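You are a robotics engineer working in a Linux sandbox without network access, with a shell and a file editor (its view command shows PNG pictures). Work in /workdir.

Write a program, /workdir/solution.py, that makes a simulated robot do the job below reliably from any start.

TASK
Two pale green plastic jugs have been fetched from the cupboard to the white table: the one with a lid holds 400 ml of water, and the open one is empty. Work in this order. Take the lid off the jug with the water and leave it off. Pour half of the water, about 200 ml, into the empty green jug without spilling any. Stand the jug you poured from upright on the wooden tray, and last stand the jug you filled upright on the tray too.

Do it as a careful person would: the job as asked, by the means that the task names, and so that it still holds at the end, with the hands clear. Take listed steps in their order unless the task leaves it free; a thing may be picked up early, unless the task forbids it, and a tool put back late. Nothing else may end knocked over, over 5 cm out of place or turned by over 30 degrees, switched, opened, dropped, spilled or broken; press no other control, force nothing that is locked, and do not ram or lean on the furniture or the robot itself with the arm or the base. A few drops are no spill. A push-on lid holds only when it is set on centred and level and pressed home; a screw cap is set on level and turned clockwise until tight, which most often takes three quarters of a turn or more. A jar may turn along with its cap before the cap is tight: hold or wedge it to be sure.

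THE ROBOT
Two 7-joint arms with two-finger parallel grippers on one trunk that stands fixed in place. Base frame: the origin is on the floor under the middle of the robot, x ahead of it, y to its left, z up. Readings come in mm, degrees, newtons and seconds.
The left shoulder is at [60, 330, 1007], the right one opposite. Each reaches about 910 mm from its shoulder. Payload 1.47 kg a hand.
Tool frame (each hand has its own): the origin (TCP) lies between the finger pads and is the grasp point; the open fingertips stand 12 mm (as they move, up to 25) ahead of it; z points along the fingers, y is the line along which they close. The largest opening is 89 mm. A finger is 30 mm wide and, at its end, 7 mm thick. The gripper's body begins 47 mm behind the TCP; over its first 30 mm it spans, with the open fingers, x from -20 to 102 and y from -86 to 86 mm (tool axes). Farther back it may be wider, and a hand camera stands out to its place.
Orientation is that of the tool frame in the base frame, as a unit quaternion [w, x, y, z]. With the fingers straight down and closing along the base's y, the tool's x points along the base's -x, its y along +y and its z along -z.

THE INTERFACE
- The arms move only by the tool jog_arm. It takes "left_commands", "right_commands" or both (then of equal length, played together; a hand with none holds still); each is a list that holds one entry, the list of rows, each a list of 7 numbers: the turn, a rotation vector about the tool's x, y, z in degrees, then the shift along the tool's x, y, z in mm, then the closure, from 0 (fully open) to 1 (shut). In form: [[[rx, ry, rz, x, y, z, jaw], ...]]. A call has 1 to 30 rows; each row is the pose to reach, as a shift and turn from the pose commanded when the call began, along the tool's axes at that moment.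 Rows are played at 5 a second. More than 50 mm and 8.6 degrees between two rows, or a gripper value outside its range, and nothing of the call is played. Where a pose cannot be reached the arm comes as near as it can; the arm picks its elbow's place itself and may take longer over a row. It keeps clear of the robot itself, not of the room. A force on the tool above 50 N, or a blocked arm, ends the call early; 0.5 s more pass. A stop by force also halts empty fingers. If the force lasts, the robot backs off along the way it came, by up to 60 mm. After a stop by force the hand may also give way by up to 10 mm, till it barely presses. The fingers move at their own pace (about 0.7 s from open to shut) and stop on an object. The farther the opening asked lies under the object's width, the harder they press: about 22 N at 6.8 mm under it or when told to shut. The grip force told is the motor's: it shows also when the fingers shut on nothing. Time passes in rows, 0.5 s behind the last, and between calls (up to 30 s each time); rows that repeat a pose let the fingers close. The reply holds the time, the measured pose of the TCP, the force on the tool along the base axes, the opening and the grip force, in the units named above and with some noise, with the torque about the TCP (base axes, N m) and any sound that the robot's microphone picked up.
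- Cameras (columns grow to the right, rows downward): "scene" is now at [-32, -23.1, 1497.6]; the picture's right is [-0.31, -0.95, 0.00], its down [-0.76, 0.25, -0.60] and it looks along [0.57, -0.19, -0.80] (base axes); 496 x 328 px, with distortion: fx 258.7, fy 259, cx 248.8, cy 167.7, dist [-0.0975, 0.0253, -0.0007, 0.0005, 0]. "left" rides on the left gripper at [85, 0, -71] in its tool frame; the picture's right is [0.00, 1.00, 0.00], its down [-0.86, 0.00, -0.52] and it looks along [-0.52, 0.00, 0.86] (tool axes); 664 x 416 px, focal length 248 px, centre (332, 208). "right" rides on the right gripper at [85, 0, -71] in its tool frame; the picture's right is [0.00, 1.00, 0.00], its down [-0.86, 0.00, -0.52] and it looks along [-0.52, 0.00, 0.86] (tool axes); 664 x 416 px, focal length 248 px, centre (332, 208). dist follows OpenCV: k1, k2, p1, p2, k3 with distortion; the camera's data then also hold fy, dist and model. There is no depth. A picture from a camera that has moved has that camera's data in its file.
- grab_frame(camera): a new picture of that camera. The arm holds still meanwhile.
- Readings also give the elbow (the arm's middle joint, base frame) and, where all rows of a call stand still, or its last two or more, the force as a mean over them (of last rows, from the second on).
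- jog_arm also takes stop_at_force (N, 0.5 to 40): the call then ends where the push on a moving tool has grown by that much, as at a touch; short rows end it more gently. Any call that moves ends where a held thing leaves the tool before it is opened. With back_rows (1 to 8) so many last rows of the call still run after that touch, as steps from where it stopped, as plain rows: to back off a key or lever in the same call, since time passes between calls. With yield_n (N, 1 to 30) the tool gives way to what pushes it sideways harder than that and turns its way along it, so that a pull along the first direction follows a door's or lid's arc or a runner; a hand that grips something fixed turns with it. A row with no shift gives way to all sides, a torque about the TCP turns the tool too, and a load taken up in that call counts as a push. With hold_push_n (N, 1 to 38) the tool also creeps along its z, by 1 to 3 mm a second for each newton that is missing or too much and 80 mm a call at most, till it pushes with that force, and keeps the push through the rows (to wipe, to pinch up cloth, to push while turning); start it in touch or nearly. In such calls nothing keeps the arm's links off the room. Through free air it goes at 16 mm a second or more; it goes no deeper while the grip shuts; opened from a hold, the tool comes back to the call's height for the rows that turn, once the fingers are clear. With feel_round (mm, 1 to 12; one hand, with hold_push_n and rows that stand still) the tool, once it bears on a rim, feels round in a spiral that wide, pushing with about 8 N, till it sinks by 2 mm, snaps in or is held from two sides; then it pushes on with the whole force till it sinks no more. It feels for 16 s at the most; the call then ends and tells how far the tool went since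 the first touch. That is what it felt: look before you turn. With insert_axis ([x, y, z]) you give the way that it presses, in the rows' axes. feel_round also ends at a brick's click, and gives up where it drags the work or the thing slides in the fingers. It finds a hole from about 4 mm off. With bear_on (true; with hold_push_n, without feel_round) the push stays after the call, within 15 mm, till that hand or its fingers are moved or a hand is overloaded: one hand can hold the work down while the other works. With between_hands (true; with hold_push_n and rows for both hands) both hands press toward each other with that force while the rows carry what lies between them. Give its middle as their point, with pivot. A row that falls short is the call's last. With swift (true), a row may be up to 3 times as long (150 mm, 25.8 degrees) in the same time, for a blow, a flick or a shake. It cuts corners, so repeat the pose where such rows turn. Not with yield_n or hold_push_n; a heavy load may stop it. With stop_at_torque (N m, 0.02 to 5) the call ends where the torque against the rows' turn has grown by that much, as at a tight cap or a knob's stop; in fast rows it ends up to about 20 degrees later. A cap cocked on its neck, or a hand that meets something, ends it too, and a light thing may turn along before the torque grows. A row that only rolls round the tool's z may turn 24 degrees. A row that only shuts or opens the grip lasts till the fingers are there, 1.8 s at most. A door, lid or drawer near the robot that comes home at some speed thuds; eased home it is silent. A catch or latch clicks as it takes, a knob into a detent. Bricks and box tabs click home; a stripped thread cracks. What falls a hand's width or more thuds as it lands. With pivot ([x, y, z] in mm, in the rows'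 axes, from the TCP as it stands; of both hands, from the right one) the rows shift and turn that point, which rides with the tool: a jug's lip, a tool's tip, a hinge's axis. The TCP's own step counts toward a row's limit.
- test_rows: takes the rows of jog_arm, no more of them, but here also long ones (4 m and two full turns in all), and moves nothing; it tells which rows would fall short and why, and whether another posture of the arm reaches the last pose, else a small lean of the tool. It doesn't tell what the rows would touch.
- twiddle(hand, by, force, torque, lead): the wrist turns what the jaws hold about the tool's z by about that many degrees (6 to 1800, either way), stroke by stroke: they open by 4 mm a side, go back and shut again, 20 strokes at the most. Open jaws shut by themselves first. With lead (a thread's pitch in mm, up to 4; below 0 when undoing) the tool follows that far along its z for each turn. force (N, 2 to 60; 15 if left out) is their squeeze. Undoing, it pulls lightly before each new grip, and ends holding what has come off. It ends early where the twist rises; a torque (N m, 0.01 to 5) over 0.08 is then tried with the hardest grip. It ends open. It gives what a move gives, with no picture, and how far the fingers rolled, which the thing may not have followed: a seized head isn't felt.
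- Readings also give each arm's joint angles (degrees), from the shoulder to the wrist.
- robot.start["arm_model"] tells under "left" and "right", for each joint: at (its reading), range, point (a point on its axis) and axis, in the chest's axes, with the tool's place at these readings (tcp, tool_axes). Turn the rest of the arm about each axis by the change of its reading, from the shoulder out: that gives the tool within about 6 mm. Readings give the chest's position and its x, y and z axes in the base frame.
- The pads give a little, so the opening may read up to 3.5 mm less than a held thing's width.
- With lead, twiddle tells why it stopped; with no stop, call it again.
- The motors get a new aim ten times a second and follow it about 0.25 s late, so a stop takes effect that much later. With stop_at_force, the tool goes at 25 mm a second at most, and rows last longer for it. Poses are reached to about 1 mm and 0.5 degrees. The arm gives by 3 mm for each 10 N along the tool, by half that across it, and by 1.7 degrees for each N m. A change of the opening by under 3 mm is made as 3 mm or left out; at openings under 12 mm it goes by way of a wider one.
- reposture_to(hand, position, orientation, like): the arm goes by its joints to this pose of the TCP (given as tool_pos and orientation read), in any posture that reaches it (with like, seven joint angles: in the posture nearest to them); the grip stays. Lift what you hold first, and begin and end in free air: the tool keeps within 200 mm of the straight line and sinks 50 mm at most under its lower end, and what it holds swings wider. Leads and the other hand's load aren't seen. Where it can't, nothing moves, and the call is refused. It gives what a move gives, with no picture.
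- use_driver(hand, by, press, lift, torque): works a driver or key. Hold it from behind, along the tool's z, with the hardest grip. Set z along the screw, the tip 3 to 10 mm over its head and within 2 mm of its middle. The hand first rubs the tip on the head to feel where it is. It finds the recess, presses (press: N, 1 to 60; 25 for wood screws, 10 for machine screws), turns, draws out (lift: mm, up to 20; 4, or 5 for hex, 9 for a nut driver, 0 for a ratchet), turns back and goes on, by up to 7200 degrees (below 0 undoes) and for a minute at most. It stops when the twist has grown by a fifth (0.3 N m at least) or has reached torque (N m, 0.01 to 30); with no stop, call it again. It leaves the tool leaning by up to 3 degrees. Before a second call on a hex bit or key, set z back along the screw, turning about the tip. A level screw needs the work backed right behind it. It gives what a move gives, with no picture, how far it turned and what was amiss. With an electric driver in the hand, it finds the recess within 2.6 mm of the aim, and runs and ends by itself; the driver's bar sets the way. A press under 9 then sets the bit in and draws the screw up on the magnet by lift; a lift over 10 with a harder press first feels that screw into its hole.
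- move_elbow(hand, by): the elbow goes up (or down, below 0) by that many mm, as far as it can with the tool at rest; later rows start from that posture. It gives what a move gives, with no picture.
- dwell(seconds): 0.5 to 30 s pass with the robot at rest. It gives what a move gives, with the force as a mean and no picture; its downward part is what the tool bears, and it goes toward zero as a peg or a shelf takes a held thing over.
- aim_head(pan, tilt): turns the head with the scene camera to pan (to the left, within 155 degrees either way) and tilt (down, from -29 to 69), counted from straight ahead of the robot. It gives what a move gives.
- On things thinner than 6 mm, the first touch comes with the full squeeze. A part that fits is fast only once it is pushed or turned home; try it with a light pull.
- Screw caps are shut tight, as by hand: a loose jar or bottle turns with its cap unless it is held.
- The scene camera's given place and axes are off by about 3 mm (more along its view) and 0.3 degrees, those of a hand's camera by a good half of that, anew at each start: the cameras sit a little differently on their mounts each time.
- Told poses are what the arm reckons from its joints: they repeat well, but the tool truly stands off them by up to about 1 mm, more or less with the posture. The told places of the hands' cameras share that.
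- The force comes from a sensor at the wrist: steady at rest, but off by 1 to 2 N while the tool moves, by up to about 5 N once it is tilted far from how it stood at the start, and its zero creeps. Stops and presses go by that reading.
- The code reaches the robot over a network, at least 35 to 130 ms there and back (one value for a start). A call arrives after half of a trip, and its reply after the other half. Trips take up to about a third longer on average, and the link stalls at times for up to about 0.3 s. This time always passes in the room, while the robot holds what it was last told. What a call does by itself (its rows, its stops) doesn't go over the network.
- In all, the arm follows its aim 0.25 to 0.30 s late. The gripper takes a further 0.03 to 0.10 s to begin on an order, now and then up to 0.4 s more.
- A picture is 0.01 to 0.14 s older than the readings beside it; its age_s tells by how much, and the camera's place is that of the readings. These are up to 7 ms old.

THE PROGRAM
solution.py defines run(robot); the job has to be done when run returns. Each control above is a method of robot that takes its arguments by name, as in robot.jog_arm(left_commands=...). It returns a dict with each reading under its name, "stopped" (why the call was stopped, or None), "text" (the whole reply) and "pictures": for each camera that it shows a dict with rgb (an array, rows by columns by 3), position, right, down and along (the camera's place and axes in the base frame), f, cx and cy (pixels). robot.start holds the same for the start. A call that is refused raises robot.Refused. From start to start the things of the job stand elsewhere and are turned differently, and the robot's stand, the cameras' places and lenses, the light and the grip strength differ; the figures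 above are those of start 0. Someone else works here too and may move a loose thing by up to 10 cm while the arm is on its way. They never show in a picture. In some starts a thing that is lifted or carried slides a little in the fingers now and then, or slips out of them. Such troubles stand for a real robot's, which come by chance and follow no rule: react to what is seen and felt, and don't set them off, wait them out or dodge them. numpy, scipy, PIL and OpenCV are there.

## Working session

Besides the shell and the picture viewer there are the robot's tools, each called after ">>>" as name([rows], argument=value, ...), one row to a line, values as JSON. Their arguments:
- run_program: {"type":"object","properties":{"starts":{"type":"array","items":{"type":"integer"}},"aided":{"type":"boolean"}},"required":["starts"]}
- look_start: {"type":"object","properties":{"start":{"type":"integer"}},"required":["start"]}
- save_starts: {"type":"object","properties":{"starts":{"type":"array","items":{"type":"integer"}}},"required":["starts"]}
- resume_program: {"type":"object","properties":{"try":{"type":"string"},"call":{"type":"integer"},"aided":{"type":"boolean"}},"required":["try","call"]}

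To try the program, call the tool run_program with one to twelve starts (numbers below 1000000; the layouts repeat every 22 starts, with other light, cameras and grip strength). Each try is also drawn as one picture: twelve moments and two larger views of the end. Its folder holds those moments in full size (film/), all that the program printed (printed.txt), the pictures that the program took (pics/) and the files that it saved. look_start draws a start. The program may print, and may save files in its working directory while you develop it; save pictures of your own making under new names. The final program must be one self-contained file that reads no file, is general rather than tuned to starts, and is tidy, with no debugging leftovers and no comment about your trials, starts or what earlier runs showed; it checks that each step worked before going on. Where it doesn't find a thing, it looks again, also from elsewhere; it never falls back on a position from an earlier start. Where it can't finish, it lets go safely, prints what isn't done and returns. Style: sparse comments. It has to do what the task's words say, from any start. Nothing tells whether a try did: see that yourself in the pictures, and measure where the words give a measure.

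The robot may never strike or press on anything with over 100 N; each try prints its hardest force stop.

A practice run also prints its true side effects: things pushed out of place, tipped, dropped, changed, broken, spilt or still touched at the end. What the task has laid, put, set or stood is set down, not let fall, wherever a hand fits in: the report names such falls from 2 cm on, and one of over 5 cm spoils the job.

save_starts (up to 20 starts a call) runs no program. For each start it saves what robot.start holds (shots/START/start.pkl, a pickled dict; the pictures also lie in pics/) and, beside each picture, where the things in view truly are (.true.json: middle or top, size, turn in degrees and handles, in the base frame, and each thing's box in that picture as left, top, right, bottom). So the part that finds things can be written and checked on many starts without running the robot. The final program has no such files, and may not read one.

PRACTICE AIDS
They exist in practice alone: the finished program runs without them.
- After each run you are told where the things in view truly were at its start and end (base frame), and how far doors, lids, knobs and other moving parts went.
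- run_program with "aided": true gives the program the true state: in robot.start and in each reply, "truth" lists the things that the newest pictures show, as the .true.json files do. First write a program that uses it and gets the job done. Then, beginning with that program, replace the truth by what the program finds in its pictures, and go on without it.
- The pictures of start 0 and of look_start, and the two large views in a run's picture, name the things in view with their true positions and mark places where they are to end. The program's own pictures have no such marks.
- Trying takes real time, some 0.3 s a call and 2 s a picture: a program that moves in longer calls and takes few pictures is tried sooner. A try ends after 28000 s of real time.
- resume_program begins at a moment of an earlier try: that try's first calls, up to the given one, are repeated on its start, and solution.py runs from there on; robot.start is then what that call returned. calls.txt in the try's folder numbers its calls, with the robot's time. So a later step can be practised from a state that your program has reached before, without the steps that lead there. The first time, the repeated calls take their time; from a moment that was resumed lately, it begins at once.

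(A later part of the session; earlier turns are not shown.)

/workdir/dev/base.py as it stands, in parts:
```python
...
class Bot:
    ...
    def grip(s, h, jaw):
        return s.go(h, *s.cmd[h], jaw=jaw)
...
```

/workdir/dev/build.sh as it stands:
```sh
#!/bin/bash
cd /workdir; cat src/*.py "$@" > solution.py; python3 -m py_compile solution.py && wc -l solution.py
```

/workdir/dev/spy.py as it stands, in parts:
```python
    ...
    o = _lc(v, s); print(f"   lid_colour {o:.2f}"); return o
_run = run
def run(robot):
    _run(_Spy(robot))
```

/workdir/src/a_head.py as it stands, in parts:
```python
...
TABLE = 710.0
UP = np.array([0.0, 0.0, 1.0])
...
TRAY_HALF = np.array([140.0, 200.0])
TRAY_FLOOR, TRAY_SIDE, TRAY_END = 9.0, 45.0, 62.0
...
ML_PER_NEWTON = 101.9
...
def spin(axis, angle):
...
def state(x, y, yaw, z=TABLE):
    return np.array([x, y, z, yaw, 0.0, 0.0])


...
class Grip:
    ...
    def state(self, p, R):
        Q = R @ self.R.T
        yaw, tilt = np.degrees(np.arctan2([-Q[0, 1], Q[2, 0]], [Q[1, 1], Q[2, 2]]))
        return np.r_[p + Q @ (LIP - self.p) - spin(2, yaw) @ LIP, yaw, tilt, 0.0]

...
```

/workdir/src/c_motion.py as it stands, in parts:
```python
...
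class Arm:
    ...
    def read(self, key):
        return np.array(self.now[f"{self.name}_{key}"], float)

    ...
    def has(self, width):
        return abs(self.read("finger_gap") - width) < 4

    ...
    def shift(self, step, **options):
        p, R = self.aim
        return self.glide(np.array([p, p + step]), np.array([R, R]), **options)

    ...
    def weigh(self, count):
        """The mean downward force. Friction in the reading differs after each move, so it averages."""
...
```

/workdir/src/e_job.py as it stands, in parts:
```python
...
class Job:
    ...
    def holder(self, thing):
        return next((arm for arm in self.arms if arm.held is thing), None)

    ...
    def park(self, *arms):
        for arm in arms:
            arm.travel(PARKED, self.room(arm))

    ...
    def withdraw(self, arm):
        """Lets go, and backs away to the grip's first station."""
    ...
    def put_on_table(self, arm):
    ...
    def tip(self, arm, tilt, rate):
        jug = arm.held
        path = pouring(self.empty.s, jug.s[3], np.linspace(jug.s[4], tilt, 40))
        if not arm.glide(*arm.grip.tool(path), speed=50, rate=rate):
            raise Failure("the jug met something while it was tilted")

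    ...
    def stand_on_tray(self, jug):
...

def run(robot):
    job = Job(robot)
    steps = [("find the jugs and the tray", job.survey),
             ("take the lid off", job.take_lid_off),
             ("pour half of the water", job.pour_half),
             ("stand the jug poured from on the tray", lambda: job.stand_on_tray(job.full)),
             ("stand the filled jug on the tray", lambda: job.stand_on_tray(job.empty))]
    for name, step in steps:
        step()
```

View /workdir/runs/017_start0/film.png

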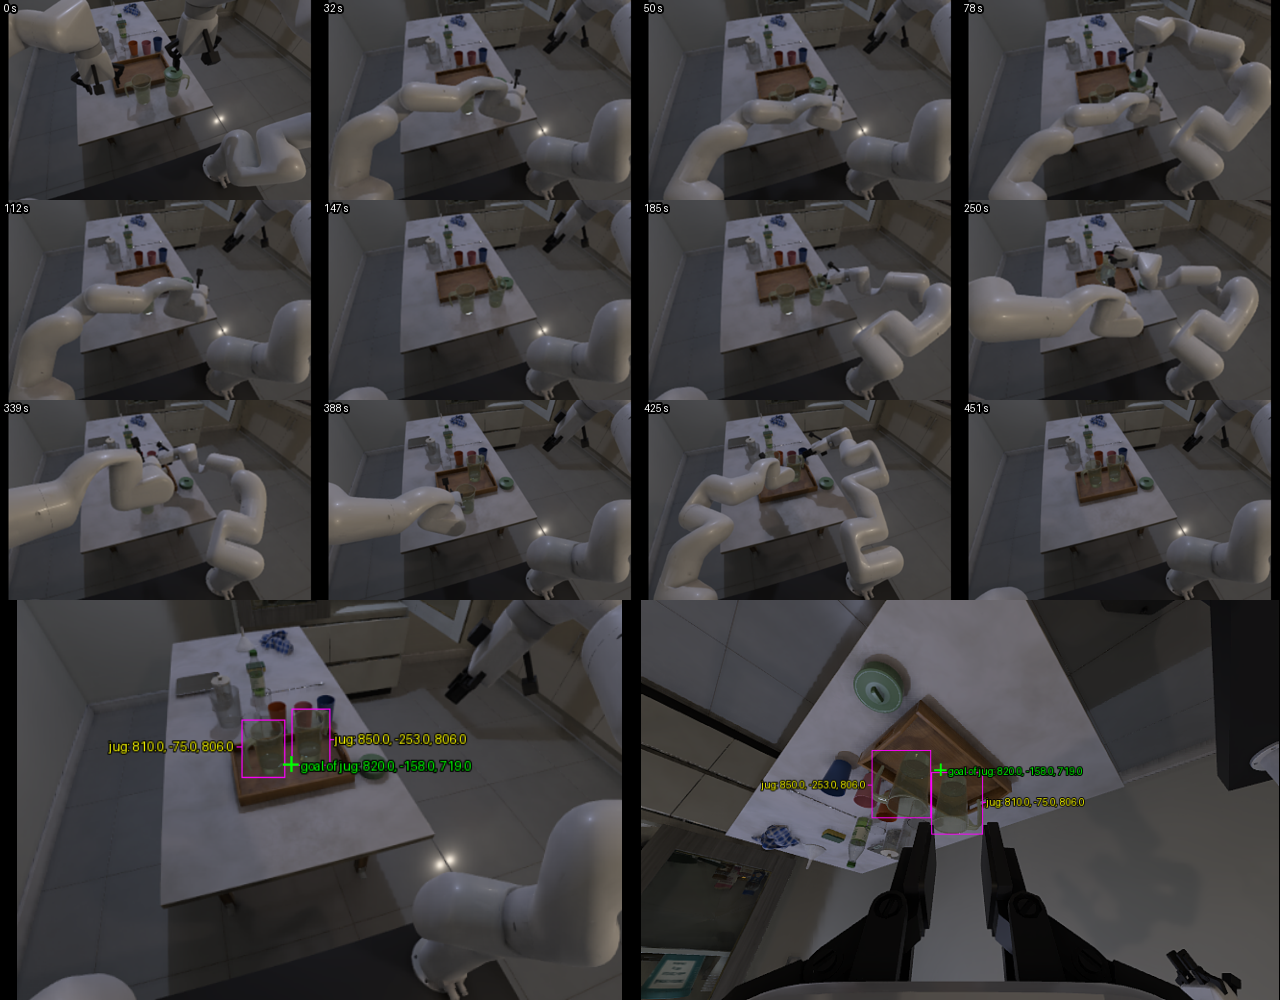

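```bash
cd /workdir; python3 - <<'E'
s=open('src/e_job.py').read()
old=s[s.index("\n\ndef run(robot):"):]
new='''
    def floor_under(self, s):
        on_tray = (np.abs((s[:3] - self.tray[:3]) @ spin(2, self.tray[3]))[:2] < TRAY_HALF).all()
        return TABLE + TRAY_FLOOR * on_tray

    def recover(self):
        """After a failed step: levels a tilted jug, and frees each hand that carries nothing."""
        for arm in self.arms:
            thing = arm.held
            if thing is not None:
                floor = self.floor_under(thing.s) - thing.foot
                if arm.has(arm.grip.width) and thing.s[2] > floor + 5:
                    if thing.s[4] > 5:
                        self.tip(arm, 0, 10)
                    continue
                thing.s = state(*thing.s[[0, 1, 3]], floor)
            self.withdraw(arm)

    def let_go(self):
        for arm in self.arms:
            if arm.held is not None:
                self.put_on_table(arm)
        self.park(*self.arms)


def attempt(robot, action):
    try:
        action()
        return True
    except (Failure, robot.Refused) as error:
        print(f"Trouble: {error}")
        return False


def run(robot):
    job = Job(robot)
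    steps = [("find the jugs and the tray", job.survey),
             ("take the lid off", job.take_lid_off),
             ("pour half of the water", job.pour_half),
             ("stand the jug poured from on the tray", lambda: job.stand_on_tray(job.full)),
             ("stand the filled jug on the tray", lambda: job.stand_on_tray(job.empty))]
    for i, (_, step) in enumerate(steps):
        for _ in range(4):
            if attempt(robot, step):
                break
            attempt(robot, job.recover)
        else:
            attempt(robot, job.let_go)
            print("Not done: " + "; ".join(name for name, _ in steps[i:]) + ".")
            return
    print("Done.")
'''
s=s.replace(old,new)
open('src/e_job.py','w').write(s)

s=open('dev/spy.py').read()
s=s.replace('''_run = run
''','''_take = Job.take
def _take2(j, jug, pour):
    had = j.holder(jug)
    arm = _take(j, jug, pour)
    if jug is j.empty and not had:
        arm.shift(20 * UP, speed=30)
        print(f"   CAL filled jug weighs {(arm.weigh(12) - arm.tare) * ML_PER_NEWTON:.0f} g; poured {j.poured:.0f}; water {j.water:.0f}")
    return arm
Job.take = _take2
_run = run
''')
open('dev/spy.py','w').write(s)
E
dev/build.sh dev/spy.py
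```

```text
1410 solution.py
```

>>> run_program(starts=[1,2,3,4,5,6,7,8], aided=true)

```text
start 1: the program ran to its end; ended at 465 s after 260 calls; force stops 0; side effects: none; picture: runs/018_start1/film.png
truly, at the start (base frame, mm): jug middle [494.0, -165.0, 797.0], turned -161.0 degrees; jug middle [465.0, 17.0, 797.0], turned -110.0 degrees; tray top [770.0, -18.0, 719.0], turned -90.0 degrees; jug lid middle [500.0, -183.0, 882.0], turned -161.0 degrees
truly, at the end (base frame, mm): jug middle [738.0, 79.0, 806.0], turned -53.0 degrees; jug middle [775.0, -125.0, 806.0], turned -51.0 degrees; tray top [770.0, -18.0, 719.0], turned -90.0 degrees
] yaw 0 tilt 0
   stop 181 jog_arm stopped in row 10 (left hand): the force on the tool changed by as much as was asked; the commanded pose now lies on the row's line, as far along as t [2.7, -2.4, 1.2] [-0.1, 0.0, -0.1]
   stop 182 jog_arm stopped in row 5 (left hand): the force on the tool changed by as much as was asked; the commanded pose now lies on the row's line, as far along as th [2.5, -2.5, 2.4] [-0.1, 0.2, 0.0]
[185 344s] set_down: 
[193 355s] locate: full jug True 3v [ 752.7   90.6 -143. ] err [-0.9 -0.1 -0.5] yaw 0 tilt 0
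[193 355s] locate_tray: True [773.  -19.5   0. ] err [ 3.  -1.5] 0
[196 355s] locate: empty jug True 3v [482.  14. 161.] err [-1.4  3.3 -0.5] yaw 1 tilt 0
[196 355s] locate_tray: True [773.5  -9.5   0. ] err [3.5 8.5] 0
[196 355s] locate: full jug True 3v [ 752.7   90.6 -143. ] err [-0.9 -0.1 -0.5] yaw 0 tilt 0
[196 355s] plan_taking: empty jug turning False l+1 e1.00 c0.28 ['in', 'to stand', 'down', 'out'] yaw 161 turn None
[201 370s] locate: empty jug True 2v [483.5  12.  160. ] err [ 0.2  1.7 -0.5] yaw 0 tilt 0
[203 373s] locate: empty jug True 1v [483.   12.  162.5] err [-0.6  0.9 -0.5] yaw 2 tilt 0
[205 375s] locate: empty jug True 1v [482.5  11.5 159.5] err [-0.8  1.3 -0.5] yaw -0 tilt 0
[207 377s] locate: empty jug True 1v [482.5  11.5 162. ] err [-1.   0.5 -0.5] yaw 2 tilt 0
[209 379s] locate: empty jug True 1v [482.5  11.5 162. ] err [-1.   0.5 -0.5] yaw 2 tilt 0
[219 395s] weigh: left -1.36
[221 398s] close_in: True l+1 e1.00 c0.28 ['in', 'to stand', 'down', 'out'] yaw 161 gap 8.7 21.4 F [2.4 1.  1.9]
[234 417s] weigh: left 1.53
   CAL filled jug weighs 295 g; poured 208; water 423
[238 424s] watch: right [ 764.4 -265.4 1012.8]
[245 435s] locate_tray: True [769. -13.   0.] 
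[245 435s] check_grip: [ 93.   -7.6 114.5] fit [ 0.   3.5 -2. ] [0. 0. 0.] sup 0.88 [ 791.3 -111.8  801.  -141.6   -0.     0. ] err [1.  0.1 3.5] yaw 0 tilt 0
   stop 248 jog_arm stopped in row 11 (left hand): the force on the tool changed by as much as was asked; the commanded pose now lies on the row's line, as far along as t [2.3, -2.6, 0.0] [0.1, -0.1, 0.1]
   stop 249 jog_arm stopped in row 5 (left hand): the force on the tool changed by as much as was asked; the commanded pose now lies on the row's line, as far along as th [2.9, -2.4, 0.5] [0.1, 0.0, 0.0]
[252 452s] set_down: 
[260 464s] locate: empty jug True 3v [ 790.4 -109.5 -144.5] err [-0.5  4.2 -0.5] yaw -4 tilt 0
[260 464s] locate_tray: True [773.5 -13.    0. ] err [3.5 5. ] 0
Done.

start 2: the program ran to its end; ended at 440 s after 255 calls; force stops 0; side effects: none; picture: runs/018_start2/film.png
truly, at the start (base frame, mm): jug middle [468.0, -125.0, 797.0], turned -19.0 degrees; jug middle [563.0, 72.0, 797.0], turned 16.0 degrees; tray top [820.0, 23.0, 719.0], turned -90.0 degrees; jug lid middle [474.0, -107.0, 882.0], turned -19.0 degrees
truly, at the end (base frame, mm): jug middle [795.0, -67.0, 806.0], turned -103.0 degrees; jug middle [820.0, 118.0, 806.0], turned -8.0 degrees; tray top [820.0, 23.0, 719.0], turned -90.0 degrees
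. 0.] sup 0.88 [813.6 -71.1 792.6 169.1   0.    0. ] err [1.4 1.6 0.1] yaw 0 tilt 3
   stop 178 jog_arm stopped in row 12 (right hand): the force on the tool changed by as much as was asked; the commanded pose now lies on the row's line, as far along as  [-0.1, 0.4, 4.1] [2.0, 1.4, -0.2]
   stop 179 jog_arm stopped in row 5 (right hand): the force on the tool changed by as much as was asked; the commanded pose now lies on the row's line, as far along as t [0.3, 0.1, 3.7] [2.1, 1.4, -0.2]
[182 325s] set_down: 
[191 338s] locate: full jug True 3v [814.4 -68.8 170. ] err [ 0.2  1.6 -0.5] yaw 3 tilt 0
[191 338s] locate_tray: True [823.5  32.    0. ] err [3.5 9. ] 0
[194 338s] locate: empty jug True 3v [559.5  93.  -73.5] err [ 2.   2.3 -0.5] yaw 0 tilt 0
[194 338s] locate_tray: True [823.5  32.    0. ] err [3.5 9. ] 0
[194 338s] locate: full jug True 3v [814.9 -68.8 170. ] err [ 0.7  1.6 -0.5] yaw 3 tilt 0
[194 338s] plan_taking: empty jug turning False l+1 e1.00 c0.29 ['in', 'to stand', 'down', 'out'] yaw -74 turn None
[199 350s] locate: empty jug True 2v [556.5  91.  -74. ] err [-1.1  0.3 -0.5] yaw 0 tilt 0
[201 353s] locate: empty jug True 1v [556.5  91.  -73. ] err [-0.8  0.4 -0.5] yaw 1 tilt 0
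[203 356s] locate: empty jug True 1v [556.5  91.  -73. ] err [-0.8  0.4 -0.5] yaw 1 tilt 0
[213 370s] weigh: left -2.15
[215 373s] close_in: True l+1 e1.00 c0.29 ['in', 'to stand', 'down', 'out'] yaw -74 gap 8.8 27.5 F [-1.5  2.6  2.1]
[228 392s] weigh: left 0.55
   CAL filled jug weighs 275 g; poured 206; water 408
[232 400s] watch: right [ 754.5 -228.3  898.3]
[239 409s] locate_tray: True [819.   24.5   0. ] err [-1.   1.5] 0
[239 409s] check_grip: [ 93.  -11.1 116.5] fit [0.  1.  0.5] [0. 1. 0.] sup 0.84 [823.5 137.  799.  -98.   -0.    0. ] err [ 1.8  0.7 -0.5] yaw -1 tilt 0
   stop 242 jog_arm stopped in row 14 (left hand): the force on the tool changed by as much as was asked; the commanded pose now lies on the row's line, as far along as t [-1.6, 1.5, 3.3] [2.0, 1.3, 0.6]
   stop 243 jog_arm stopped in row 6 (left hand): the force on the tool changed by as much as was asked; the commanded pose now lies on the row's line, as far along as th [-1.4, 1.6, 3.8] [2.0, 1.3, 0.7]
[246 427s] set_down: 
   repost 248 left [-14.1  -4.2   0.2 102.2 -27.2  64.6 112. ] off [10.1 -0.2 -9.6  0.2 -1.   0.   0.5]
[255 440s] locate: empty jug True 3v [ 824.2  137.8 -100. ] err [ 0.9  0.6 -0.5] yaw -2 tilt 0
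[255 440s] locate_tray: True [823.5  32.5   0. ] err [3.5 9.5] 0
Done.

start 3: the program ran to its end; ended at 457 s after 248 calls; force stops 0; side effects: none; picture: runs/018_start3/film.png
truly, at the start (base frame, mm): jug middle [475.0, -247.0, 797.0], turned -143.0 degrees; jug middle [544.0, 23.0, 797.0], turned 78.0 degrees; tray top [820.0, -104.0, 719.0], turned -90.0 degrees; jug lid middle [487.0, -262.0, 882.0], turned -143.0 degrees
truly, at the end (base frame, mm): jug middle [793.0, -13.0, 806.0], turned -89.0 degrees; jug middle [825.0, -203.0, 806.0], turned 50.0 degrees; tray top [820.0, -104.0, 719.0], turned -90.0 degrees
.95 [ 810.   -12.   799.  -179.5   -0.     0. ] err [-1.5  0.8  5.5] yaw -0 tilt 1
   stop 176 jog_arm stopped in row 9 (left hand): the force on the tool changed by as much as was asked; the commanded pose now lies on the row's line, as far along as th [0.6, 0.3, -0.5] [0.2, 0.6, 0.7]
   stop 177 jog_arm stopped in row 5 (left hand): the force on the tool changed by as much as was asked; the commanded pose now lies on the row's line, as far along as th [0.1, 0.5, 0.2] [0.2, 0.7, 0.8]
[180 341s] set_down: 
[187 353s] locate: full jug True 3v [ 811.4  -13.2 -178.5] err [-1.1 -0.7 -0.5] yaw 0 tilt 0
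[187 353s] locate_tray: True [818. -96.   1.] err [-2.  8.] 1
[190 353s] locate: empty jug True 3v [524.5  26.5 -11.5] err [-0.4 -0.4 -0.5] yaw 0 tilt 0
[190 353s] locate_tray: True [820.  -96.    0.5] err [0. 8.] 0
[190 353s] locate: full jug True 3v [ 810.9  -13.2 -178. ] err [-1.6 -0.9 -0.5] yaw 1 tilt 0
[190 353s] plan_taking: empty jug turning False r+1 e1.00 c0.21 ['in', 'to stand', 'down', 'out'] yaw -12 turn None
   repost 192 right [-29.6   0.8  20.3 110.3  49.9  68.7 -12.6] off [ 5.5  0.1 -5.4 -0.2 -0.2 -0.   0.2]
[195 367s] locate: empty jug True 2v [525.  25. -12.] err [ 0.1 -2.1 -0.5] yaw 0 tilt 0
[197 370s] locate: empty jug True 1v [525.5  25.5  -9.5] err [ 0.7 -0.7 -0.5] yaw 2 tilt 0
[199 372s] locate: empty jug True 1v [525.5  25.5 -10.5] err [ 0.7 -1.1 -0.5] yaw 2 tilt 0
[209 387s] weigh: right -0.43
[211 390s] close_in: True r+1 e1.00 c0.21 ['in', 'to stand', 'down', 'out'] yaw -12 gap 8.8 27.9 F [0.  0.1 0.4]
[224 409s] weigh: right 2.45
   CAL filled jug weighs 293 g; poured 210; water 410
[227 416s] watch: left [ 748.4   81.1 1018.7]
[234 426s] locate_tray: True [ 819. -106.    0.] err [-1. -2.] 0
[234 426s] check_grip: [ 93.  -11.1 116.5] fit [ 0.   2.  -1.5] [0.  1.5 0. ] sup 0.91 [ 810.8 -191.1  799.   -40.7    0.     0. ] err [-0.4  0.2 -0.5] yaw -1 tilt 0
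   stop 237 jog_arm stopped in row 14 (right hand): the force on the tool changed by as much as was asked; the commanded pose now lies on the row's line, as far along as  [-0.2, 0.7, 0.0] [0.1, 0.7, 0.8]
   stop 238 jog_arm stopped in row 5 (right hand): the force on the tool changed by as much as was asked; the commanded pose now lies on the row's line, as far along as t [0.1, 0.7, 0.0] [0.4, 0.5, 1.2]
[241 445s] set_down: 
[248 456s] locate: empty jug True 3v [ 811.  -189.9  -41. ] err [ 0.7  0.3 -0.5] yaw -1 tilt 0
[248 456s] locate_tray: True [819. -98.   1.] err [-1.  6.] 1
Done.

start 4: the program ran to its end; ended at 288 s after 179 calls; force stops 0; side effects: jug/cap on the floor; picture: runs/018_start4/film.png
truly, at the start (base frame, mm): jug middle [410.0, -217.0, 797.0], turned 85.0 degrees; jug middle [420.0, 29.0, 797.0], turned 74.0 degrees; tray top [676.0, -30.0, 719.0], turned -90.0 degrees; jug lid middle [391.0, -215.0, 882.0], turned 85.0 degrees
truly, at the end (base frame, mm): jug middle [380.0, -231.0, 797.0], turned -66.0 degrees; jug middle [420.0, 29.0, 797.0], turned 74.0 degrees; tray top [676.0, -30.0, 719.0], turned -90.0 degrees
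-0.2 -0.5] yaw 2 tilt 0
[83 147s] plan_taking: full jug turning False r-1 e1.00 c0.31 ['in', 'to pour', 'pour', 'to stand', 'down', 'out'] yaw -153 turn None
   repost 86 right [-74.2   7.3  46.7 118.3  23.6  96.6 -60.4] off [ 6.9 -0.8 -7.3 -0.1  0.6  0.4 -0.8]
[89 159s] locate: full jug True 2v [ 400. -214. -152.] err [ 4.8  3.8 -0.5] yaw 0 tilt 0
[91 162s] locate: full jug True 1v [ 400.  -212.5 -152. ] err [ 4.8  5.3 -0.5] yaw 0 tilt 0
[93 164s] locate: full jug True 1v [ 396. -219. -152.] err [ 0.8 -1.2 -0.5] yaw 0 tilt 0
[95 165s] locate: full jug True 1v [ 396. -219. -156.] err [ 0.2  0.1 -0.5] yaw -4 tilt 0
[97 167s] locate: full jug True 1v [ 396. -219. -152.] err [ 0.8 -1.2 -0.5] yaw 0 tilt 0
[99 168s] locate: full jug True 1v [ 395.5 -219.5 -155.5] err [-0.2 -0.6 -0.5] yaw -4 tilt 0
[110 184s] weigh: right -0.96
[112 187s] close_in: True r-1 e1.00 c0.31 ['in', 'to pour', 'pour', 'to stand', 'down', 'out'] yaw -153 gap 8.7 28.0 F [ 0.5 -2.3  0.9]
[117 194s] locate: full jug True 2v [ 397.5 -219.5 -155.5] err [ 0.8  2.4 -0.5] yaw 0 tilt 0
[119 196s] locate: full jug True 1v [ 397.5 -219.5 -155.5] err [ 0.8  2.4 -0.5] yaw 0 tilt 0
Trouble: the left hand did not get its grip on the full jug
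[135 220s] locate: full jug True 3v [ 394.  -224.5 -156. ] err [-3.8 -2.4 -0.5] yaw 0 tilt 0
[135 220s] locate_tray: True [678.  -27.5   0. ] err [2.  2.5] 0
[135 220s] locate: empty jug True 3v [398.5  33.5 -14. ] err [-2.6 -0.2 -0.5] yaw 2 tilt 0
[135 220s] plan_taking: full jug turning False r-1 e1.00 c0.32 ['in', 'to pour', 'pour', 'to stand', 'down', 'out'] yaw -156 turn None
[141 234s] locate: full jug True 2v [ 402. -219. -154.] err [ 4.5  2.5 -0.5] yaw 2 tilt 0
[143 236s] locate: full jug True 1v [ 402.  -217.5 -154. ] err [ 4.5  4.  -0.5] yaw 2 tilt 0
[145 238s] locate: full jug True 1v [ 398.  -223.  -155.5] err [ 0.3 -1.1 -0.5] yaw 0 tilt 0
[147 240s] locate: full jug True 1v [ 398. -223. -156.] err [ 0.2 -0.9 -0.5] yaw 0 tilt 0
[157 254s] weigh: right -1.02
[159 257s] close_in: True r-1 e1.00 c0.32 ['in', 'to pour', 'pour', 'to stand', 'down', 'out'] yaw -156 gap 8.7 27.6 F [-0.7 -2.6  1.1]
[164 262s] locate: full jug True 2v [ 398. -221. -156.] err [ 0.2  2.1 -0.5] yaw 0 tilt 0
[166 265s] locate: full jug True 1v [ 398.5 -220.5 -156. ] err [ 0.7  2.6 -0.5] yaw 0 tilt 0
Trouble: the left hand did not get its grip on the full jug
Not done: take the lid off; pour half of the water; stand the jug poured from on the tray; stand the filled jug on the tray.

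start 5: the program ran to its end; ended at 437 s after 254 calls; force stops 0; side effects: none; picture: runs/018_start5/film.png
truly, at the start (base frame, mm): jug middle [502.0, -187.0, 797.0], turned -142.0 degrees; jug middle [509.0, 11.0, 797.0], turned 114.0 degrees; tray top [827.0, -30.0, 719.0], turned -90.0 degrees; jug lid middle [514.0, -202.0, 882.0], turned -142.0 degrees
truly, at the end (base frame, mm): jug middle [804.0, 34.0, 806.0], turned -58.0 degrees; jug middle [846.0, -155.0, 806.0], turned 47.0 degrees; tray top [827.0, -30.0, 719.0], turned -90.0 degrees
6.5   53.   799.  -147.     0.     0. ] err [-1.9  2.4  2.5] yaw -1 tilt 3
   stop 177 jog_arm stopped in row 10 (left hand): the force on the tool changed by as much as was asked; the commanded pose now lies on the row's line, as far along as t [0.3, -0.2, -1.3] [0.4, 1.7, -0.4]
   stop 178 jog_arm stopped in row 5 (left hand): the force on the tool changed by as much as was asked; the commanded pose now lies on the row's line, as far along as th [-0.4, -0.8, 0.6] [0.6, 1.5, -0.5]
[181 323s] set_down: 
   repost 184 right [-34.5   3.7  16.2 105.5  53.5  68.3  -4.4] off [-4.4 -0.1  4.6  0.2 -0.2 -0.2  0.2]
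[188 334s] locate: full jug True 3v [ 821.6   45.6 -141.5] err [ 2.3 -0.5 -0.5] yaw 6 tilt 0
[188 334s] locate_tray: True [828.5 -34.   -1. ] err [ 1.5 -4. ] -1
[191 334s] locate: empty jug True 3v [492.    5.5  23. ] err [ 0.9  2.1 -0.5] yaw -1 tilt 0
[191 334s] locate_tray: True [828. -34.  -1.] err [ 1. -4.] -1
[191 334s] locate: full jug True 3v [ 820.6   45.6 -141. ] err [ 1.4 -0.7 -0.5] yaw 7 tilt 0
[191 334s] plan_taking: empty jug turning False r+1 e1.00 c0.23 ['in', 'to stand', 'down', 'out'] yaw 23 turn None
[197 348s] locate: empty jug True 2v [492.    2.5  23.5] err [ 0.9 -0.7 -0.5] yaw -0 tilt 0
[199 351s] locate: empty jug True 1v [493.5   2.5  25.5] err [ 2.1 -0.1 -0.5] yaw 2 tilt 0
[201 353s] locate: empty jug True 1v [493.    3.5  25. ] err [ 1.7  0.7 -0.5] yaw 1 tilt 0
[211 368s] weigh: right -0.99
[213 370s] close_in: True r+1 e1.00 c0.23 ['in', 'to stand', 'down', 'out'] yaw 23 gap 8.8 24.6 F [0.3 1.6 1.3]
[226 389s] weigh: right 1.78
   CAL filled jug weighs 282 g; poured 196; water 399
[231 398s] watch: left [749.2 176.2 972.6]
[238 408s] locate_tray: True [826. -30.   0.] err [-1.  0.] 0
[238 408s] check_grip: [ 93.  -11.1 116.5] fit [ 0.   1.5 -0.5] [0. 0. 0.] sup 0.83 [ 836.2 -139.2  799.   -42.9    0.     0. ] err [3.5 2.6 2.5] yaw 0 tilt 0
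   stop 241 jog_arm stopped in row 12 (right hand): the force on the tool changed by as much as was asked; the commanded pose now lies on the row's line, as far along as  [-0.1, -0.5, -0.1] [0.8, 1.5, -2.2]
   stop 242 jog_arm stopped in row 5 (right hand): the force on the tool changed by as much as was asked; the commanded pose now lies on the row's line, as far along as t [0.3, -0.3, -0.1] [0.7, 0.8, -0.2]
[245 424s] set_down: 
[254 437s] locate: empty jug True 3v [ 834.1 -138.5  -47. ] err [ 1.4  2.3 -0.5] yaw -4 tilt 0
[254 437s] locate_tray: True [829. -34.  -1.] err [ 2. -4.] -1
Done.

start 6: the program ran to its end; ended at 261 s after 164 calls; force stops 0; side effects: jug/cap on the floor; picture: runs/018_start6/film.png
truly, at the start (base frame, mm): jug middle [409.0, -123.0, 797.0], turned 14.0 degrees; jug middle [579.0, -1.0, 797.0], turned 5.0 degrees; tray top [817.0, -30.0, 719.0], turned -90.0 degrees; jug lid middle [404.0, -104.0, 882.0], turned 14.0 degrees
truly, at the end (base frame, mm): jug middle [389.0, -129.0, 797.0], turned -43.0 degrees; jug middle [579.0, -1.0, 797.0], turned 5.0 degrees; tray top [817.0, -30.0, 719.0], turned -90.0 degrees
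yaw 0 tilt 0
[79 130s] locate_tray: True [817.  -23.5   2. ] err [0.  6.5] 2
[79 130s] locate: empty jug True 3v [576.5  15.5 -84. ] err [-0.5 -2.9 -0.5] yaw 1 tilt 0
[79 130s] plan_taking: full jug turning False r-1 e1.00 c0.34 ['in', 'to pour', 'pour', 'to stand', 'down', 'out'] yaw -130 turn None
[84 140s] locate: full jug True 2v [ 404.5 -108.  -129. ] err [ 0.2 -2.2 -0.5] yaw 1 tilt 0
[86 143s] locate: full jug True 1v [ 404.  -108.5 -131. ] err [-0.8 -2.2 -0.5] yaw -1 tilt 0
[88 144s] locate: full jug True 1v [ 403.  -108.  -131.5] err [-1.9 -1.6 -0.5] yaw -2 tilt 0
[98 158s] weigh: right 0.25
[100 161s] close_in: True r-1 e1.00 c0.34 ['in', 'to pour', 'pour', 'to stand', 'down', 'out'] yaw -130 gap 8.8 28.1 F [ 0.4  0.2 -0.1]
[105 168s] locate: full jug True 2v [ 404.5 -108.5 -131.5] err [ 0.6  2.9 -0.5] yaw 0 tilt 0
[107 170s] locate: full jug True 1v [ 404.5 -108.5 -132. ] err [ 0.5  2.  -0.5] yaw 0 tilt 0
Trouble: the left hand did not get its grip on the full jug
   repost 116 left [  2.6  -1.8   8.9  96.4   9.4  82.2 101.5] off [10.  -0.1 -9.8  0.1 -0.4 -0.2  0.2]
[122 194s] locate: full jug True 3v [ 403.5 -110.5 -130. ] err [-0.  -0.4 -0.5] yaw 2 tilt 0
[122 194s] locate_tray: True [815.  -23.5   2. ] err [-2.   6.5] 2
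[122 194s] locate: empty jug True 3v [576.5  16.  -83. ] err [-0.1 -2.4 -0.5] yaw 2 tilt 0
[122 194s] plan_taking: full jug turning False r-1 e1.00 c0.41 ['in', 'to pour', 'pour', 'to stand', 'down', 'out'] yaw -130 turn None
[127 206s] locate: full jug True 2v [ 403.5 -112.5 -131. ] err [-0.3 -2.2 -0.5] yaw 1 tilt 0
[129 208s] locate: full jug True 1v [ 403.5 -113.5 -132. ] err [-0.5 -3.  -0.5] yaw 0 tilt 0
[131 210s] locate: full jug True 1v [ 401.5 -112.5 -133. ] err [-2.8 -1.8 -0.5] yaw -1 tilt 0
[133 212s] locate: full jug True 1v [ 402.5 -112.5 -132.5] err [-1.7 -1.9 -0.5] yaw -0 tilt 0
[143 226s] weigh: right 0.37
[145 228s] close_in: True r-1 e1.00 c0.41 ['in', 'to pour', 'pour', 'to stand', 'down', 'out'] yaw -130 gap 8.8 28.1 F [ 0.3  0.  -0.2]
[150 235s] locate: full jug True 2v [ 403.5 -112.  -132. ] err [ 1.5  2.5 -0.5] yaw 1 tilt 0
[152 238s] locate: full jug True 1v [ 403.5 -112.  -132. ] err [ 1.5  2.5 -0.5] yaw 1 tilt 0
Trouble: the left hand did not get its grip on the full jug
   repost 161 left [  2.9  -1.4   8.7  96.    9.5  82.3 101.7] off [ 10.    0.  -10.    0.    0.    0.1  -0.1]
Not done: take the lid off; pour half of the water; stand the jug poured from on the tray; stand the filled jug on the tray.

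start 7: the program ran to its end; ended at 440 s after 256 calls; force stops 0; side effects: none; picture: runs/018_start7/film.png
truly, at the start (base frame, mm): jug middle [510.0, -275.0, 797.0], turned 6.0 degrees; jug middle [513.0, -2.0, 797.0], turned -144.0 degrees; tray top [770.0, -117.0, 719.0], turned -90.0 degrees; jug lid middle [508.0, -256.0, 882.0], turned 6.0 degrees
truly, at the end (base frame, mm): jug middle [755.0, -17.0, 806.0], turned 123.0 degrees; jug middle [744.0, -206.0, 806.0], turned -68.0 degrees; tray top [770.0, -117.0, 719.0], turned -90.0 degrees
-112.5    0.5] err [0.5 4.5] 0
[176 309s] check_grip: [ 93.   11.1 130. ] fit [0.  5.  4.5] [0.  5.5 0. ] sup 0.89 [741.3 -27.5 793.2  31.8   0.    0. ] err [ 5.9 -8.2 -0.3] yaw -0 tilt 5
   stop 179 jog_arm stopped in row 12 (left hand): the force on the tool changed by as much as was asked; the commanded pose now lies on the row's line, as far along as t [1.0, 0.6, 0.1] [0.1, -0.1, 0.1]
   stop 180 jog_arm stopped in row 5 (left hand): the force on the tool changed by as much as was asked; the commanded pose now lies on the row's line, as far along as th [1.5, 0.8, 1.2] [0.0, 0.0, 0.2]
[183 326s] set_down: 
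[192 338s] locate: full jug True 3v [744.1 -27.4  34. ] err [ 5.2  0.5 -0.5] yaw 1 tilt 0
[192 338s] locate_tray: True [ 772.5 -112.5    0.5] err [2.5 4.5] 0
[195 338s] locate: empty jug True 3v [527.  -18.5 124. ] err [ 3.1 -0.3 -0.5] yaw -2 tilt 0
[195 338s] locate_tray: True [ 770.5 -114.5    0.5] err [0.5 2.5] 0
[195 338s] locate: full jug True 3v [743.1 -28.4  34.5] err [ 4.1 -0.4 -0.5] yaw 2 tilt 0
[195 338s] plan_taking: empty jug turning False l+1 e1.00 c0.22 ['in', 'to stand', 'down', 'out'] yaw 124 turn None
[201 353s] locate: empty jug True 2v [526.5 -17.5 126. ] err [ 2.   0.3 -0.5] yaw 0 tilt 0
[203 356s] locate: empty jug True 1v [526.5 -17.5 128. ] err [ 1.5 -0.1 -0.5] yaw 2 tilt 0
[205 358s] locate: empty jug True 1v [526.5 -18.5 128. ] err [ 1.5 -1.1 -0.5] yaw 2 tilt 0
[215 373s] weigh: left -0.00
[217 376s] close_in: True l+1 e1.00 c0.22 ['in', 'to stand', 'down', 'out'] yaw 124 gap 8.8 28.1 F [ 0.8 -0.6  0.1]
[230 394s] weigh: left 2.79
   CAL filled jug weighs 285 g; poured 187; water 401
[234 402s] watch: right [ 744.2 -374.4  869.5]
[241 412s] locate_tray: True [ 770.5 -111.5    0.5] 
[241 412s] check_grip: [ 93.   -6.6 126. ] fit [0.  4.5 9.5] [0. 0. 0.] sup 0.94 [ 759.4 -195.5  789.5 -156.     0.     0. ] err [-0.4  1.6  1. ] yaw 0 tilt 1
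   stop 244 jog_arm stopped in row 12 (left hand): the force on the tool changed by as much as was asked; the commanded pose now lies on the row's line, as far along as t [1.2, 0.0, -1.2] [-0.3, 0.1, 0.4]
   stop 245 jog_arm stopped in row 5 (left hand): the force on the tool changed by as much as was asked; the commanded pose now lies on the row's line, as far along as th [0.9, -0.1, 1.0] [-0.3, 0.1, 0.4]
[248 428s] set_down: 
[256 440s] locate: empty jug True 3v [ 767.3 -198.7 -157. ] err [ 5.3 -0.3 -0.5] yaw 1 tilt 0
[256 440s] locate_tray: True [ 770.5 -114.5    0.5] err [0.5 2.5] 0
Done.

start 8: the program ran to its end; ended at 428 s after 236 calls; force stops 0; side effects: none; picture: runs/018_start8/film.png
truly, at the start (base frame, mm): jug middle [445.0, -233.0, 797.0], turned 171.0 degrees; jug middle [468.0, 28.0, 797.0], turned 120.0 degrees; tray top [770.0, -55.0, 719.0], turned -90.0 degrees; jug lid middle [442.0, -252.0, 882.0], turned 171.0 degrees
truly, at the end (base frame, mm): jug middle [805.0, -143.0, 806.0], turned 172.0 degrees; jug middle [792.0, 42.0, 806.0], turned 133.0 degrees; tray top [770.0, -55.0, 719.0], turned -90.0 degrees
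and): the force on the tool changed by as much as was asked; the commanded pose now lies on the row's line, as far along as t [-0.3, 0.4, 0.5] [-0.3, 0.0, 0.7]
   stop 164 jog_arm stopped in row 5 (left hand): the force on the tool changed by as much as was asked; the commanded pose now lies on the row's line, as far along as th [0.2, -0.1, 1.5] [-0.2, 0.0, 0.7]
[167 313s] set_down: 
   repost 168 left [ -1.6   9.1   2.2  93.7 -40.4  56.6 106.8] off [ 4.   0.1 -4.3  0.   0.7 -0.3 -0.3]
   repost 171 right [-23.5  -3.2  -4.2 112.   53.2  87.3  19.1] off [ 10.3  -0.3 -10.    0.3  -0.4  -0.8   0.1]
[175 326s] locate: full jug True 3v [ 804.4 -160.6   82. ] err [ 2.1  1.7 -0.5] yaw 0 tilt 0
[175 326s] locate_tray: True [770.5 -56.5   0.5] err [ 0.5 -1.5] 0
[178 326s] locate: empty jug True 3v [450.5  20.   28. ] err [-0.3  1.2 -0.5] yaw -2 tilt 0
[178 326s] locate_tray: True [770.5 -58.    0. ] err [ 0.5 -3. ] 0
[178 326s] locate: full jug True 3v [ 804.4 -160.6   82. ] err [ 2.1  1.7 -0.5] yaw 0 tilt 0
[178 326s] plan_taking: empty jug turning False l-1 e1.00 c0.22 ['in', 'to stand', 'down', 'out'] yaw 28 turn None
[183 340s] locate: empty jug True 2v [449.   19.   30.5] err [-2.2  0.9 -0.5] yaw 0 tilt 0
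[185 342s] locate: empty jug True 1v [450.  20.  29.] err [-0.9  1.5 -0.5] yaw -1 tilt 0
[187 345s] locate: empty jug True 1v [450.5  20.5  28. ] err [-0.3  1.7 -0.5] yaw -2 tilt 0
[197 360s] weigh: left -0.95
[199 363s] close_in: True l-1 e1.00 c0.22 ['in', 'to stand', 'down', 'out'] yaw 28 gap 8.7 28.1 F [-0.2  0.4  0.6]
[212 383s] weigh: left 1.79
   CAL filled jug weighs 280 g; poured 206; water 400
[215 390s] watch: right [ 685.9 -349.4  952.3]
[222 399s] locate_tray: True [767.5 -51.    0. ] err [-2.5  4. ] 0
[222 399s] check_grip: [ 93.    8.1 114. ] fit [ 0.  -3.  -2.5] [ 0.  -0.5  0. ] sup 0.86 [778.   29.5 801.6  44.3   0.    0. ] err [-1.   2.1  3.1] yaw 0 tilt 0
   stop 225 jog_arm stopped in row 11 (left hand): the force on the tool changed by as much as was asked; the commanded pose now lies on the row's line, as far along as t [0.0, 0.5, 1.2] [-0.3, 0.1, 0.6]
   stop 226 jog_arm stopped in row 6 (left hand): the force on the tool changed by as much as was asked; the commanded pose now lies on the row's line, as far along as th [-0.2, 0.6, 0.7] [-0.4, 0.1, 0.5]
[229 417s] set_down: 
[236 428s] locate: empty jug True 3v [779.1  30.   41. ] err [ 1.8  0.8 -0.5] yaw -2 tilt 0
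[236 428s] locate_tray: True [771.5 -57.    0. ] err [ 1.5 -2. ] 0
Done.
```

```bash
cd /workdir; for s in 4 6; do echo "== $s"; cut -c1-200 runs/018_start$s/printed.txt | head -42; done
```

```text
== 4
   lid_colour 0.20
   lid_colour 0.10
   lid_colour 0.20
[9 16s] locate: full jug True 3v [ 388.5 -217.5   -4. ] err [-2.  -1.9 -0.5] yaw 1 tilt 0
[10 20s] survey: (array([ 388.5, -217.5,   -4. ]), 'err [-2.  -1.9 -0.5] yaw 1 tilt 0', array([398.,  33., -13.]), 'err [-3.  -0.4 -0.5] yaw 3 tilt 0', array([676., -27.,   0.]), 'err [0. 3.] 0', 1767
[13 20s] locate: full jug True 3v [ 388.5 -217.    -5. ] err [-2.1 -1.7 -0.5] yaw 0 tilt 0
[13 20s] locate_tray: True [677. -29.   0.] err [1. 1.] 0
[13 20s] locate: empty jug True 3v [398.5  33.  -13.5] err [-2.5 -0.6 -0.5] yaw 2 tilt 0
[13 20s] plan_taking: full jug turning False None turn None
[13 20s] plan_taking: full jug turning True r-1 e0.99 c0.42 ['in', 'to pour', 'pour', 'to stand', 'down', 'out'] yaw -150 turn r+0 e0.99 c0.24 ['in', 'turn', 'out'] yaw -5
   repost 16 right [ 55.5 -32.9 -44.1 113.9 -15.9  84.   66.5] off [-4.2  2.   2.4  0.2  2.4 -0.7 -2. ]
   repost 17 right [ 98.8 -39.3 -65.7 118.3 -35.6  82.1  49.6] off [-3.   4.3  0.5  0.2  3.7 -2.  -3. ]
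[19 36s] locate: full jug True 2v [ 393.5 -216.5   -5. ] err [ 2.9 -1.2 -0.5] yaw 0 tilt 0
[21 38s] locate: full jug True 1v [ 391.  -216.    -5.5] err [ 0.4 -0.9 -0.5] yaw -0 tilt 0
[23 42s] close_in: True r+0 e0.99 c0.24 ['in', 'turn', 'out'] yaw -5 gap 25.5 27.7 F [ 0.8  0.7 -0.2]
[36 74s] locate: full jug True 2v [ 397.  -214.5 -151. ] err [ 1.9  2.  -0.5] yaw 1 tilt 0
[38 77s] locate: full jug True 1v [ 395.  -218.5 -154.5] err [-0.6 -0.9 -0.5] yaw -2 tilt 0
[40 79s] locate: full jug True 1v [ 395.  -217.5 -152.5] err [-0.3 -0.5 -0.5] yaw -0 tilt 0
[50 93s] weigh: right -0.75
[52 96s] close_in: True r-1 e0.99 c0.42 ['in', 'to pour', 'pour', 'to stand', 'down', 'out'] yaw -150 gap 8.7 27.6 F [-0.2 -2.1  1. ]
[57 101s] locate: full jug True 2v [ 395.5 -216.5 -152. ] err [ 0.3  1.3 -0.5] yaw 1 tilt 0
[59 103s] locate: full jug True 1v [ 395.5 -216.5 -152. ] err [ 0.3  1.3 -0.5] yaw 1 tilt 0
[61 107s] close_in: True l+0 e1.00 c0.04 ['in'] yaw -152 gap 10.3 27.6 F [-1.   0.2 -0.1]
[62 108s] downward: left 0.13 z 710.0
   SOUND 63 {'heard': 'pop'}
[65 117s] downward: left 0.16 z 760.0
Trouble: found no place for the lid
[75 134s] locate: full jug True 3v [ 392.  -220.5 -153. ] err [-3.4 -2.4 -0.5] yaw -1 tilt 0
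[75 134s] locate_tray: True [680. -27.   0.] err [4. 3.] 0
[75 134s] locate: empty jug True 3v [398.5  33.5 -13.5] err [-2.5 -0.1 -0.5] yaw 2 tilt 0
[75 134s] plan_taking: full jug turning False l+1 e0.65 c0.29 ['in', 'to pour', 'pour', 'to stand', 'down', 'out'] yaw -153 turn None
[75 134s] plan_taking: full jug turning True l+1 e0.66 c0.46 ['in', 'to pour', 'pour', 'to stand', 'down', 'out'] yaw -152 turn l+0 e1.00 c0.04 ['in', 'turn', 'out'] yaw -153
   SOUND 76 {'heard': 'thud, thud'}
Trouble: the lid slipped out of the fingers
[83 147s] locate: full jug True 3v [ 392. -220. -153.] err [-3.4 -1.9 -0.5] yaw -1 tilt 0
[83 147s] locate_tray: True [677. -29.   0.] err [1. 1.] 0
[83 147s] locate: empty jug True 3v [398.5  33.5 -14. ] err [-2.6 -0.2 -0.5] yaw 2 tilt 0
[83 147s] plan_taking: full jug turning False r-1 e1.00 c0.31 ['in', 'to pour', 'pour', 'to stand', 'down', 'out'] yaw -153 turn None
   repost 86 right [-74.2   7.3  46.7 118.3  23.6  96.6 -60.4] off [ 6.9 -0.8 -7.3 -0.1  0.6  0.4 -0.8]
[89 159s] locate: full jug True 2v [ 400. -214. -152.] err [ 4.8  3.8 -0.5] yaw 0 tilt 0
[91 162s] locate: full jug True 1v [ 400.  -212.5 -152. ] err [ 4.8  5.3 -0.5] yaw 0 tilt 0
[93 164s] locate: full jug True 1v [ 396. -219. -152.] err [ 0.8 -1.2 -0.5] yaw 0 tilt 0
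== 6
   lid_colour 0.20
   lid_colour 0.09
   lid_colour 0.20
[10 16s] locate: full jug True 3v [ 404. -106.  -75.] err [ 0.  -1.8 -0.5] yaw 1 tilt 0
[11 20s] survey: (array([ 404., -106.,  -75.]), 'err [ 0.  -1.8 -0.5] yaw 1 tilt 0', array([576.,  16., -82.]), 'err [-0.3 -2.3 -0.5] yaw 3 tilt 0', array([817., -24.,   1.]), 'err [0. 6.] 1', 3064)
[14 20s] locate: full jug True 3v [ 404.  -105.5  -75. ] err [ 0.  -1.3 -0.5] yaw 1 tilt 0
[14 20s] locate_tray: True [817. -30.   1.] err [0. 0.] 1
[14 20s] locate: empty jug True 3v [576.   16.5 -82. ] err [-0.3 -1.8 -0.5] yaw 3 tilt 0
[14 20s] plan_taking: full jug turning False None turn None
[14 20s] plan_taking: full jug turning True r-1 e0.98 c0.45 ['in', 'to pour', 'pour', 'to stand', 'down', 'out'] yaw -129 turn r+0 e1.00 c0.06 ['in', 'turn', 'out'] yaw -75
[18 32s] locate: full jug True 2v [ 406.  -103.5  -76. ] err [ 1.7  0.6 -0.5] yaw 0 tilt 0
[20 34s] locate: full jug True 1v [ 405.5 -103.   -75.5] err [ 1.4  1.1 -0.5] yaw 0 tilt 0
[22 38s] close_in: True r+0 e1.00 c0.06 ['in', 'turn', 'out'] yaw -75 gap 25.6 27.5 F [ 0.  -0.8 -0.3]
   repost 29 right [-43.5   8.8  29.6 105.1  20.2  95.6 -15.4] off [ 3.7 -0.4 -4.   0.1  0.4  0.2 -0.6]
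[32 58s] locate: full jug True 2v [ 403.5 -105.  -128. ] err [-0.5 -2.4 -0.5] yaw 0 tilt 0
[34 60s] locate: full jug True 1v [ 403.5 -104.5 -130. ] err [-1.  -1.4 -0.5] yaw -2 tilt 0
[36 62s] locate: full jug True 1v [ 403.5 -104.5 -130. ] err [-1.  -1.4 -0.5] yaw -2 tilt 0
[46 76s] weigh: right 0.30
[48 79s] close_in: True r-1 e0.98 c0.45 ['in', 'to pour', 'pour', 'to stand', 'down', 'out'] yaw -129 gap 8.8 27.7 F [-0.4 -0.4 -0.2]
[53 85s] locate: full jug True 2v [ 404.5 -105.5 -129.5] err [ 0.1  1.5 -0.5] yaw 0 tilt 0
[55 88s] locate: full jug True 1v [ 405.5 -104.5 -130. ] err [ 1.   2.6 -0.5] yaw 0 tilt 0
[57 91s] close_in: True l+0 e1.00 c0.03 ['in'] yaw -130 gap 10.4 27.7 F [-1.4  1.4  0.1]
[58 92s] downward: left -0.05 z 710.0
   SOUND 59 {'heard': 'pop'}
[61 101s] downward: left 0.57 z 760.0
Trouble: found no place for the lid
   repost 67 left [  2.7  -1.6   8.2 100.2   9.4  78.1 102.5] off [ 10.3   0.1 -10.2  -0.2  -0.1   0.1  -0.2]
[71 117s] locate: full jug True 3v [ 404.5 -107.  -130. ] err [-0.  -0.9 -0.5] yaw 0 tilt 0
[71 117s] locate_tray: True [819.  -23.5   1. ] err [2.  6.5] 1
[71 117s] locate: empty jug True 3v [578.5  16.5 -84. ] err [ 1.5 -1.9 -0.5] yaw 1 tilt 0
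[71 117s] plan_taking: full jug turning False l+1 e0.52 c0.51 ['in', 'to pour', 'pour', 'to stand', 'down', 'out'] yaw -130 turn None
[71 117s] plan_taking: full jug turning True l+1 e1.00 c0.53 ['in', 'to pour', 'pour', 'to stand', 'down', 'out'] yaw 156 turn l+0 e1.00 c0.10 ['in', 'turn', 'out'] yaw -130
   SOUND 72 {'heard': 'thud, thud'}
Trouble: the lid slipped out of the fingers
[79 130s] locate: full jug True 3v [ 405. -107. -130.] err [ 0.5 -0.9 -0.5] yaw 0 tilt 0
[79 130s] locate_tray: True [817.  -23.5   2. ] err [0.  6.5] 2
[79 130s] locate: empty jug True 3v [576.5  15.5 -84. ] err [-0.5 -2.9 -0.5] yaw 1 tilt 0
[79 130s] plan_taking: full jug turning False r-1 e1.00 c0.34 ['in', 'to pour', 'pour', 'to stand', 'down', 'out'] yaw -130 turn None
[84 140s] locate: full jug True 2v [ 404.5 -108.  -129. ] err [ 0.2 -2.2 -0.5] yaw 1 tilt 0
[86 143s] locate: full jug True 1v [ 404.  -108.5 -131. ] err [-0.8 -2.2 -0.5] yaw -1 tilt 0
[88 144s] locate: full jug True 1v [ 403.  -108.  -131.5] err [-1.9 -1.6 -0.5] yaw -2 tilt 0
[98 158s] weigh: right 0.25
```

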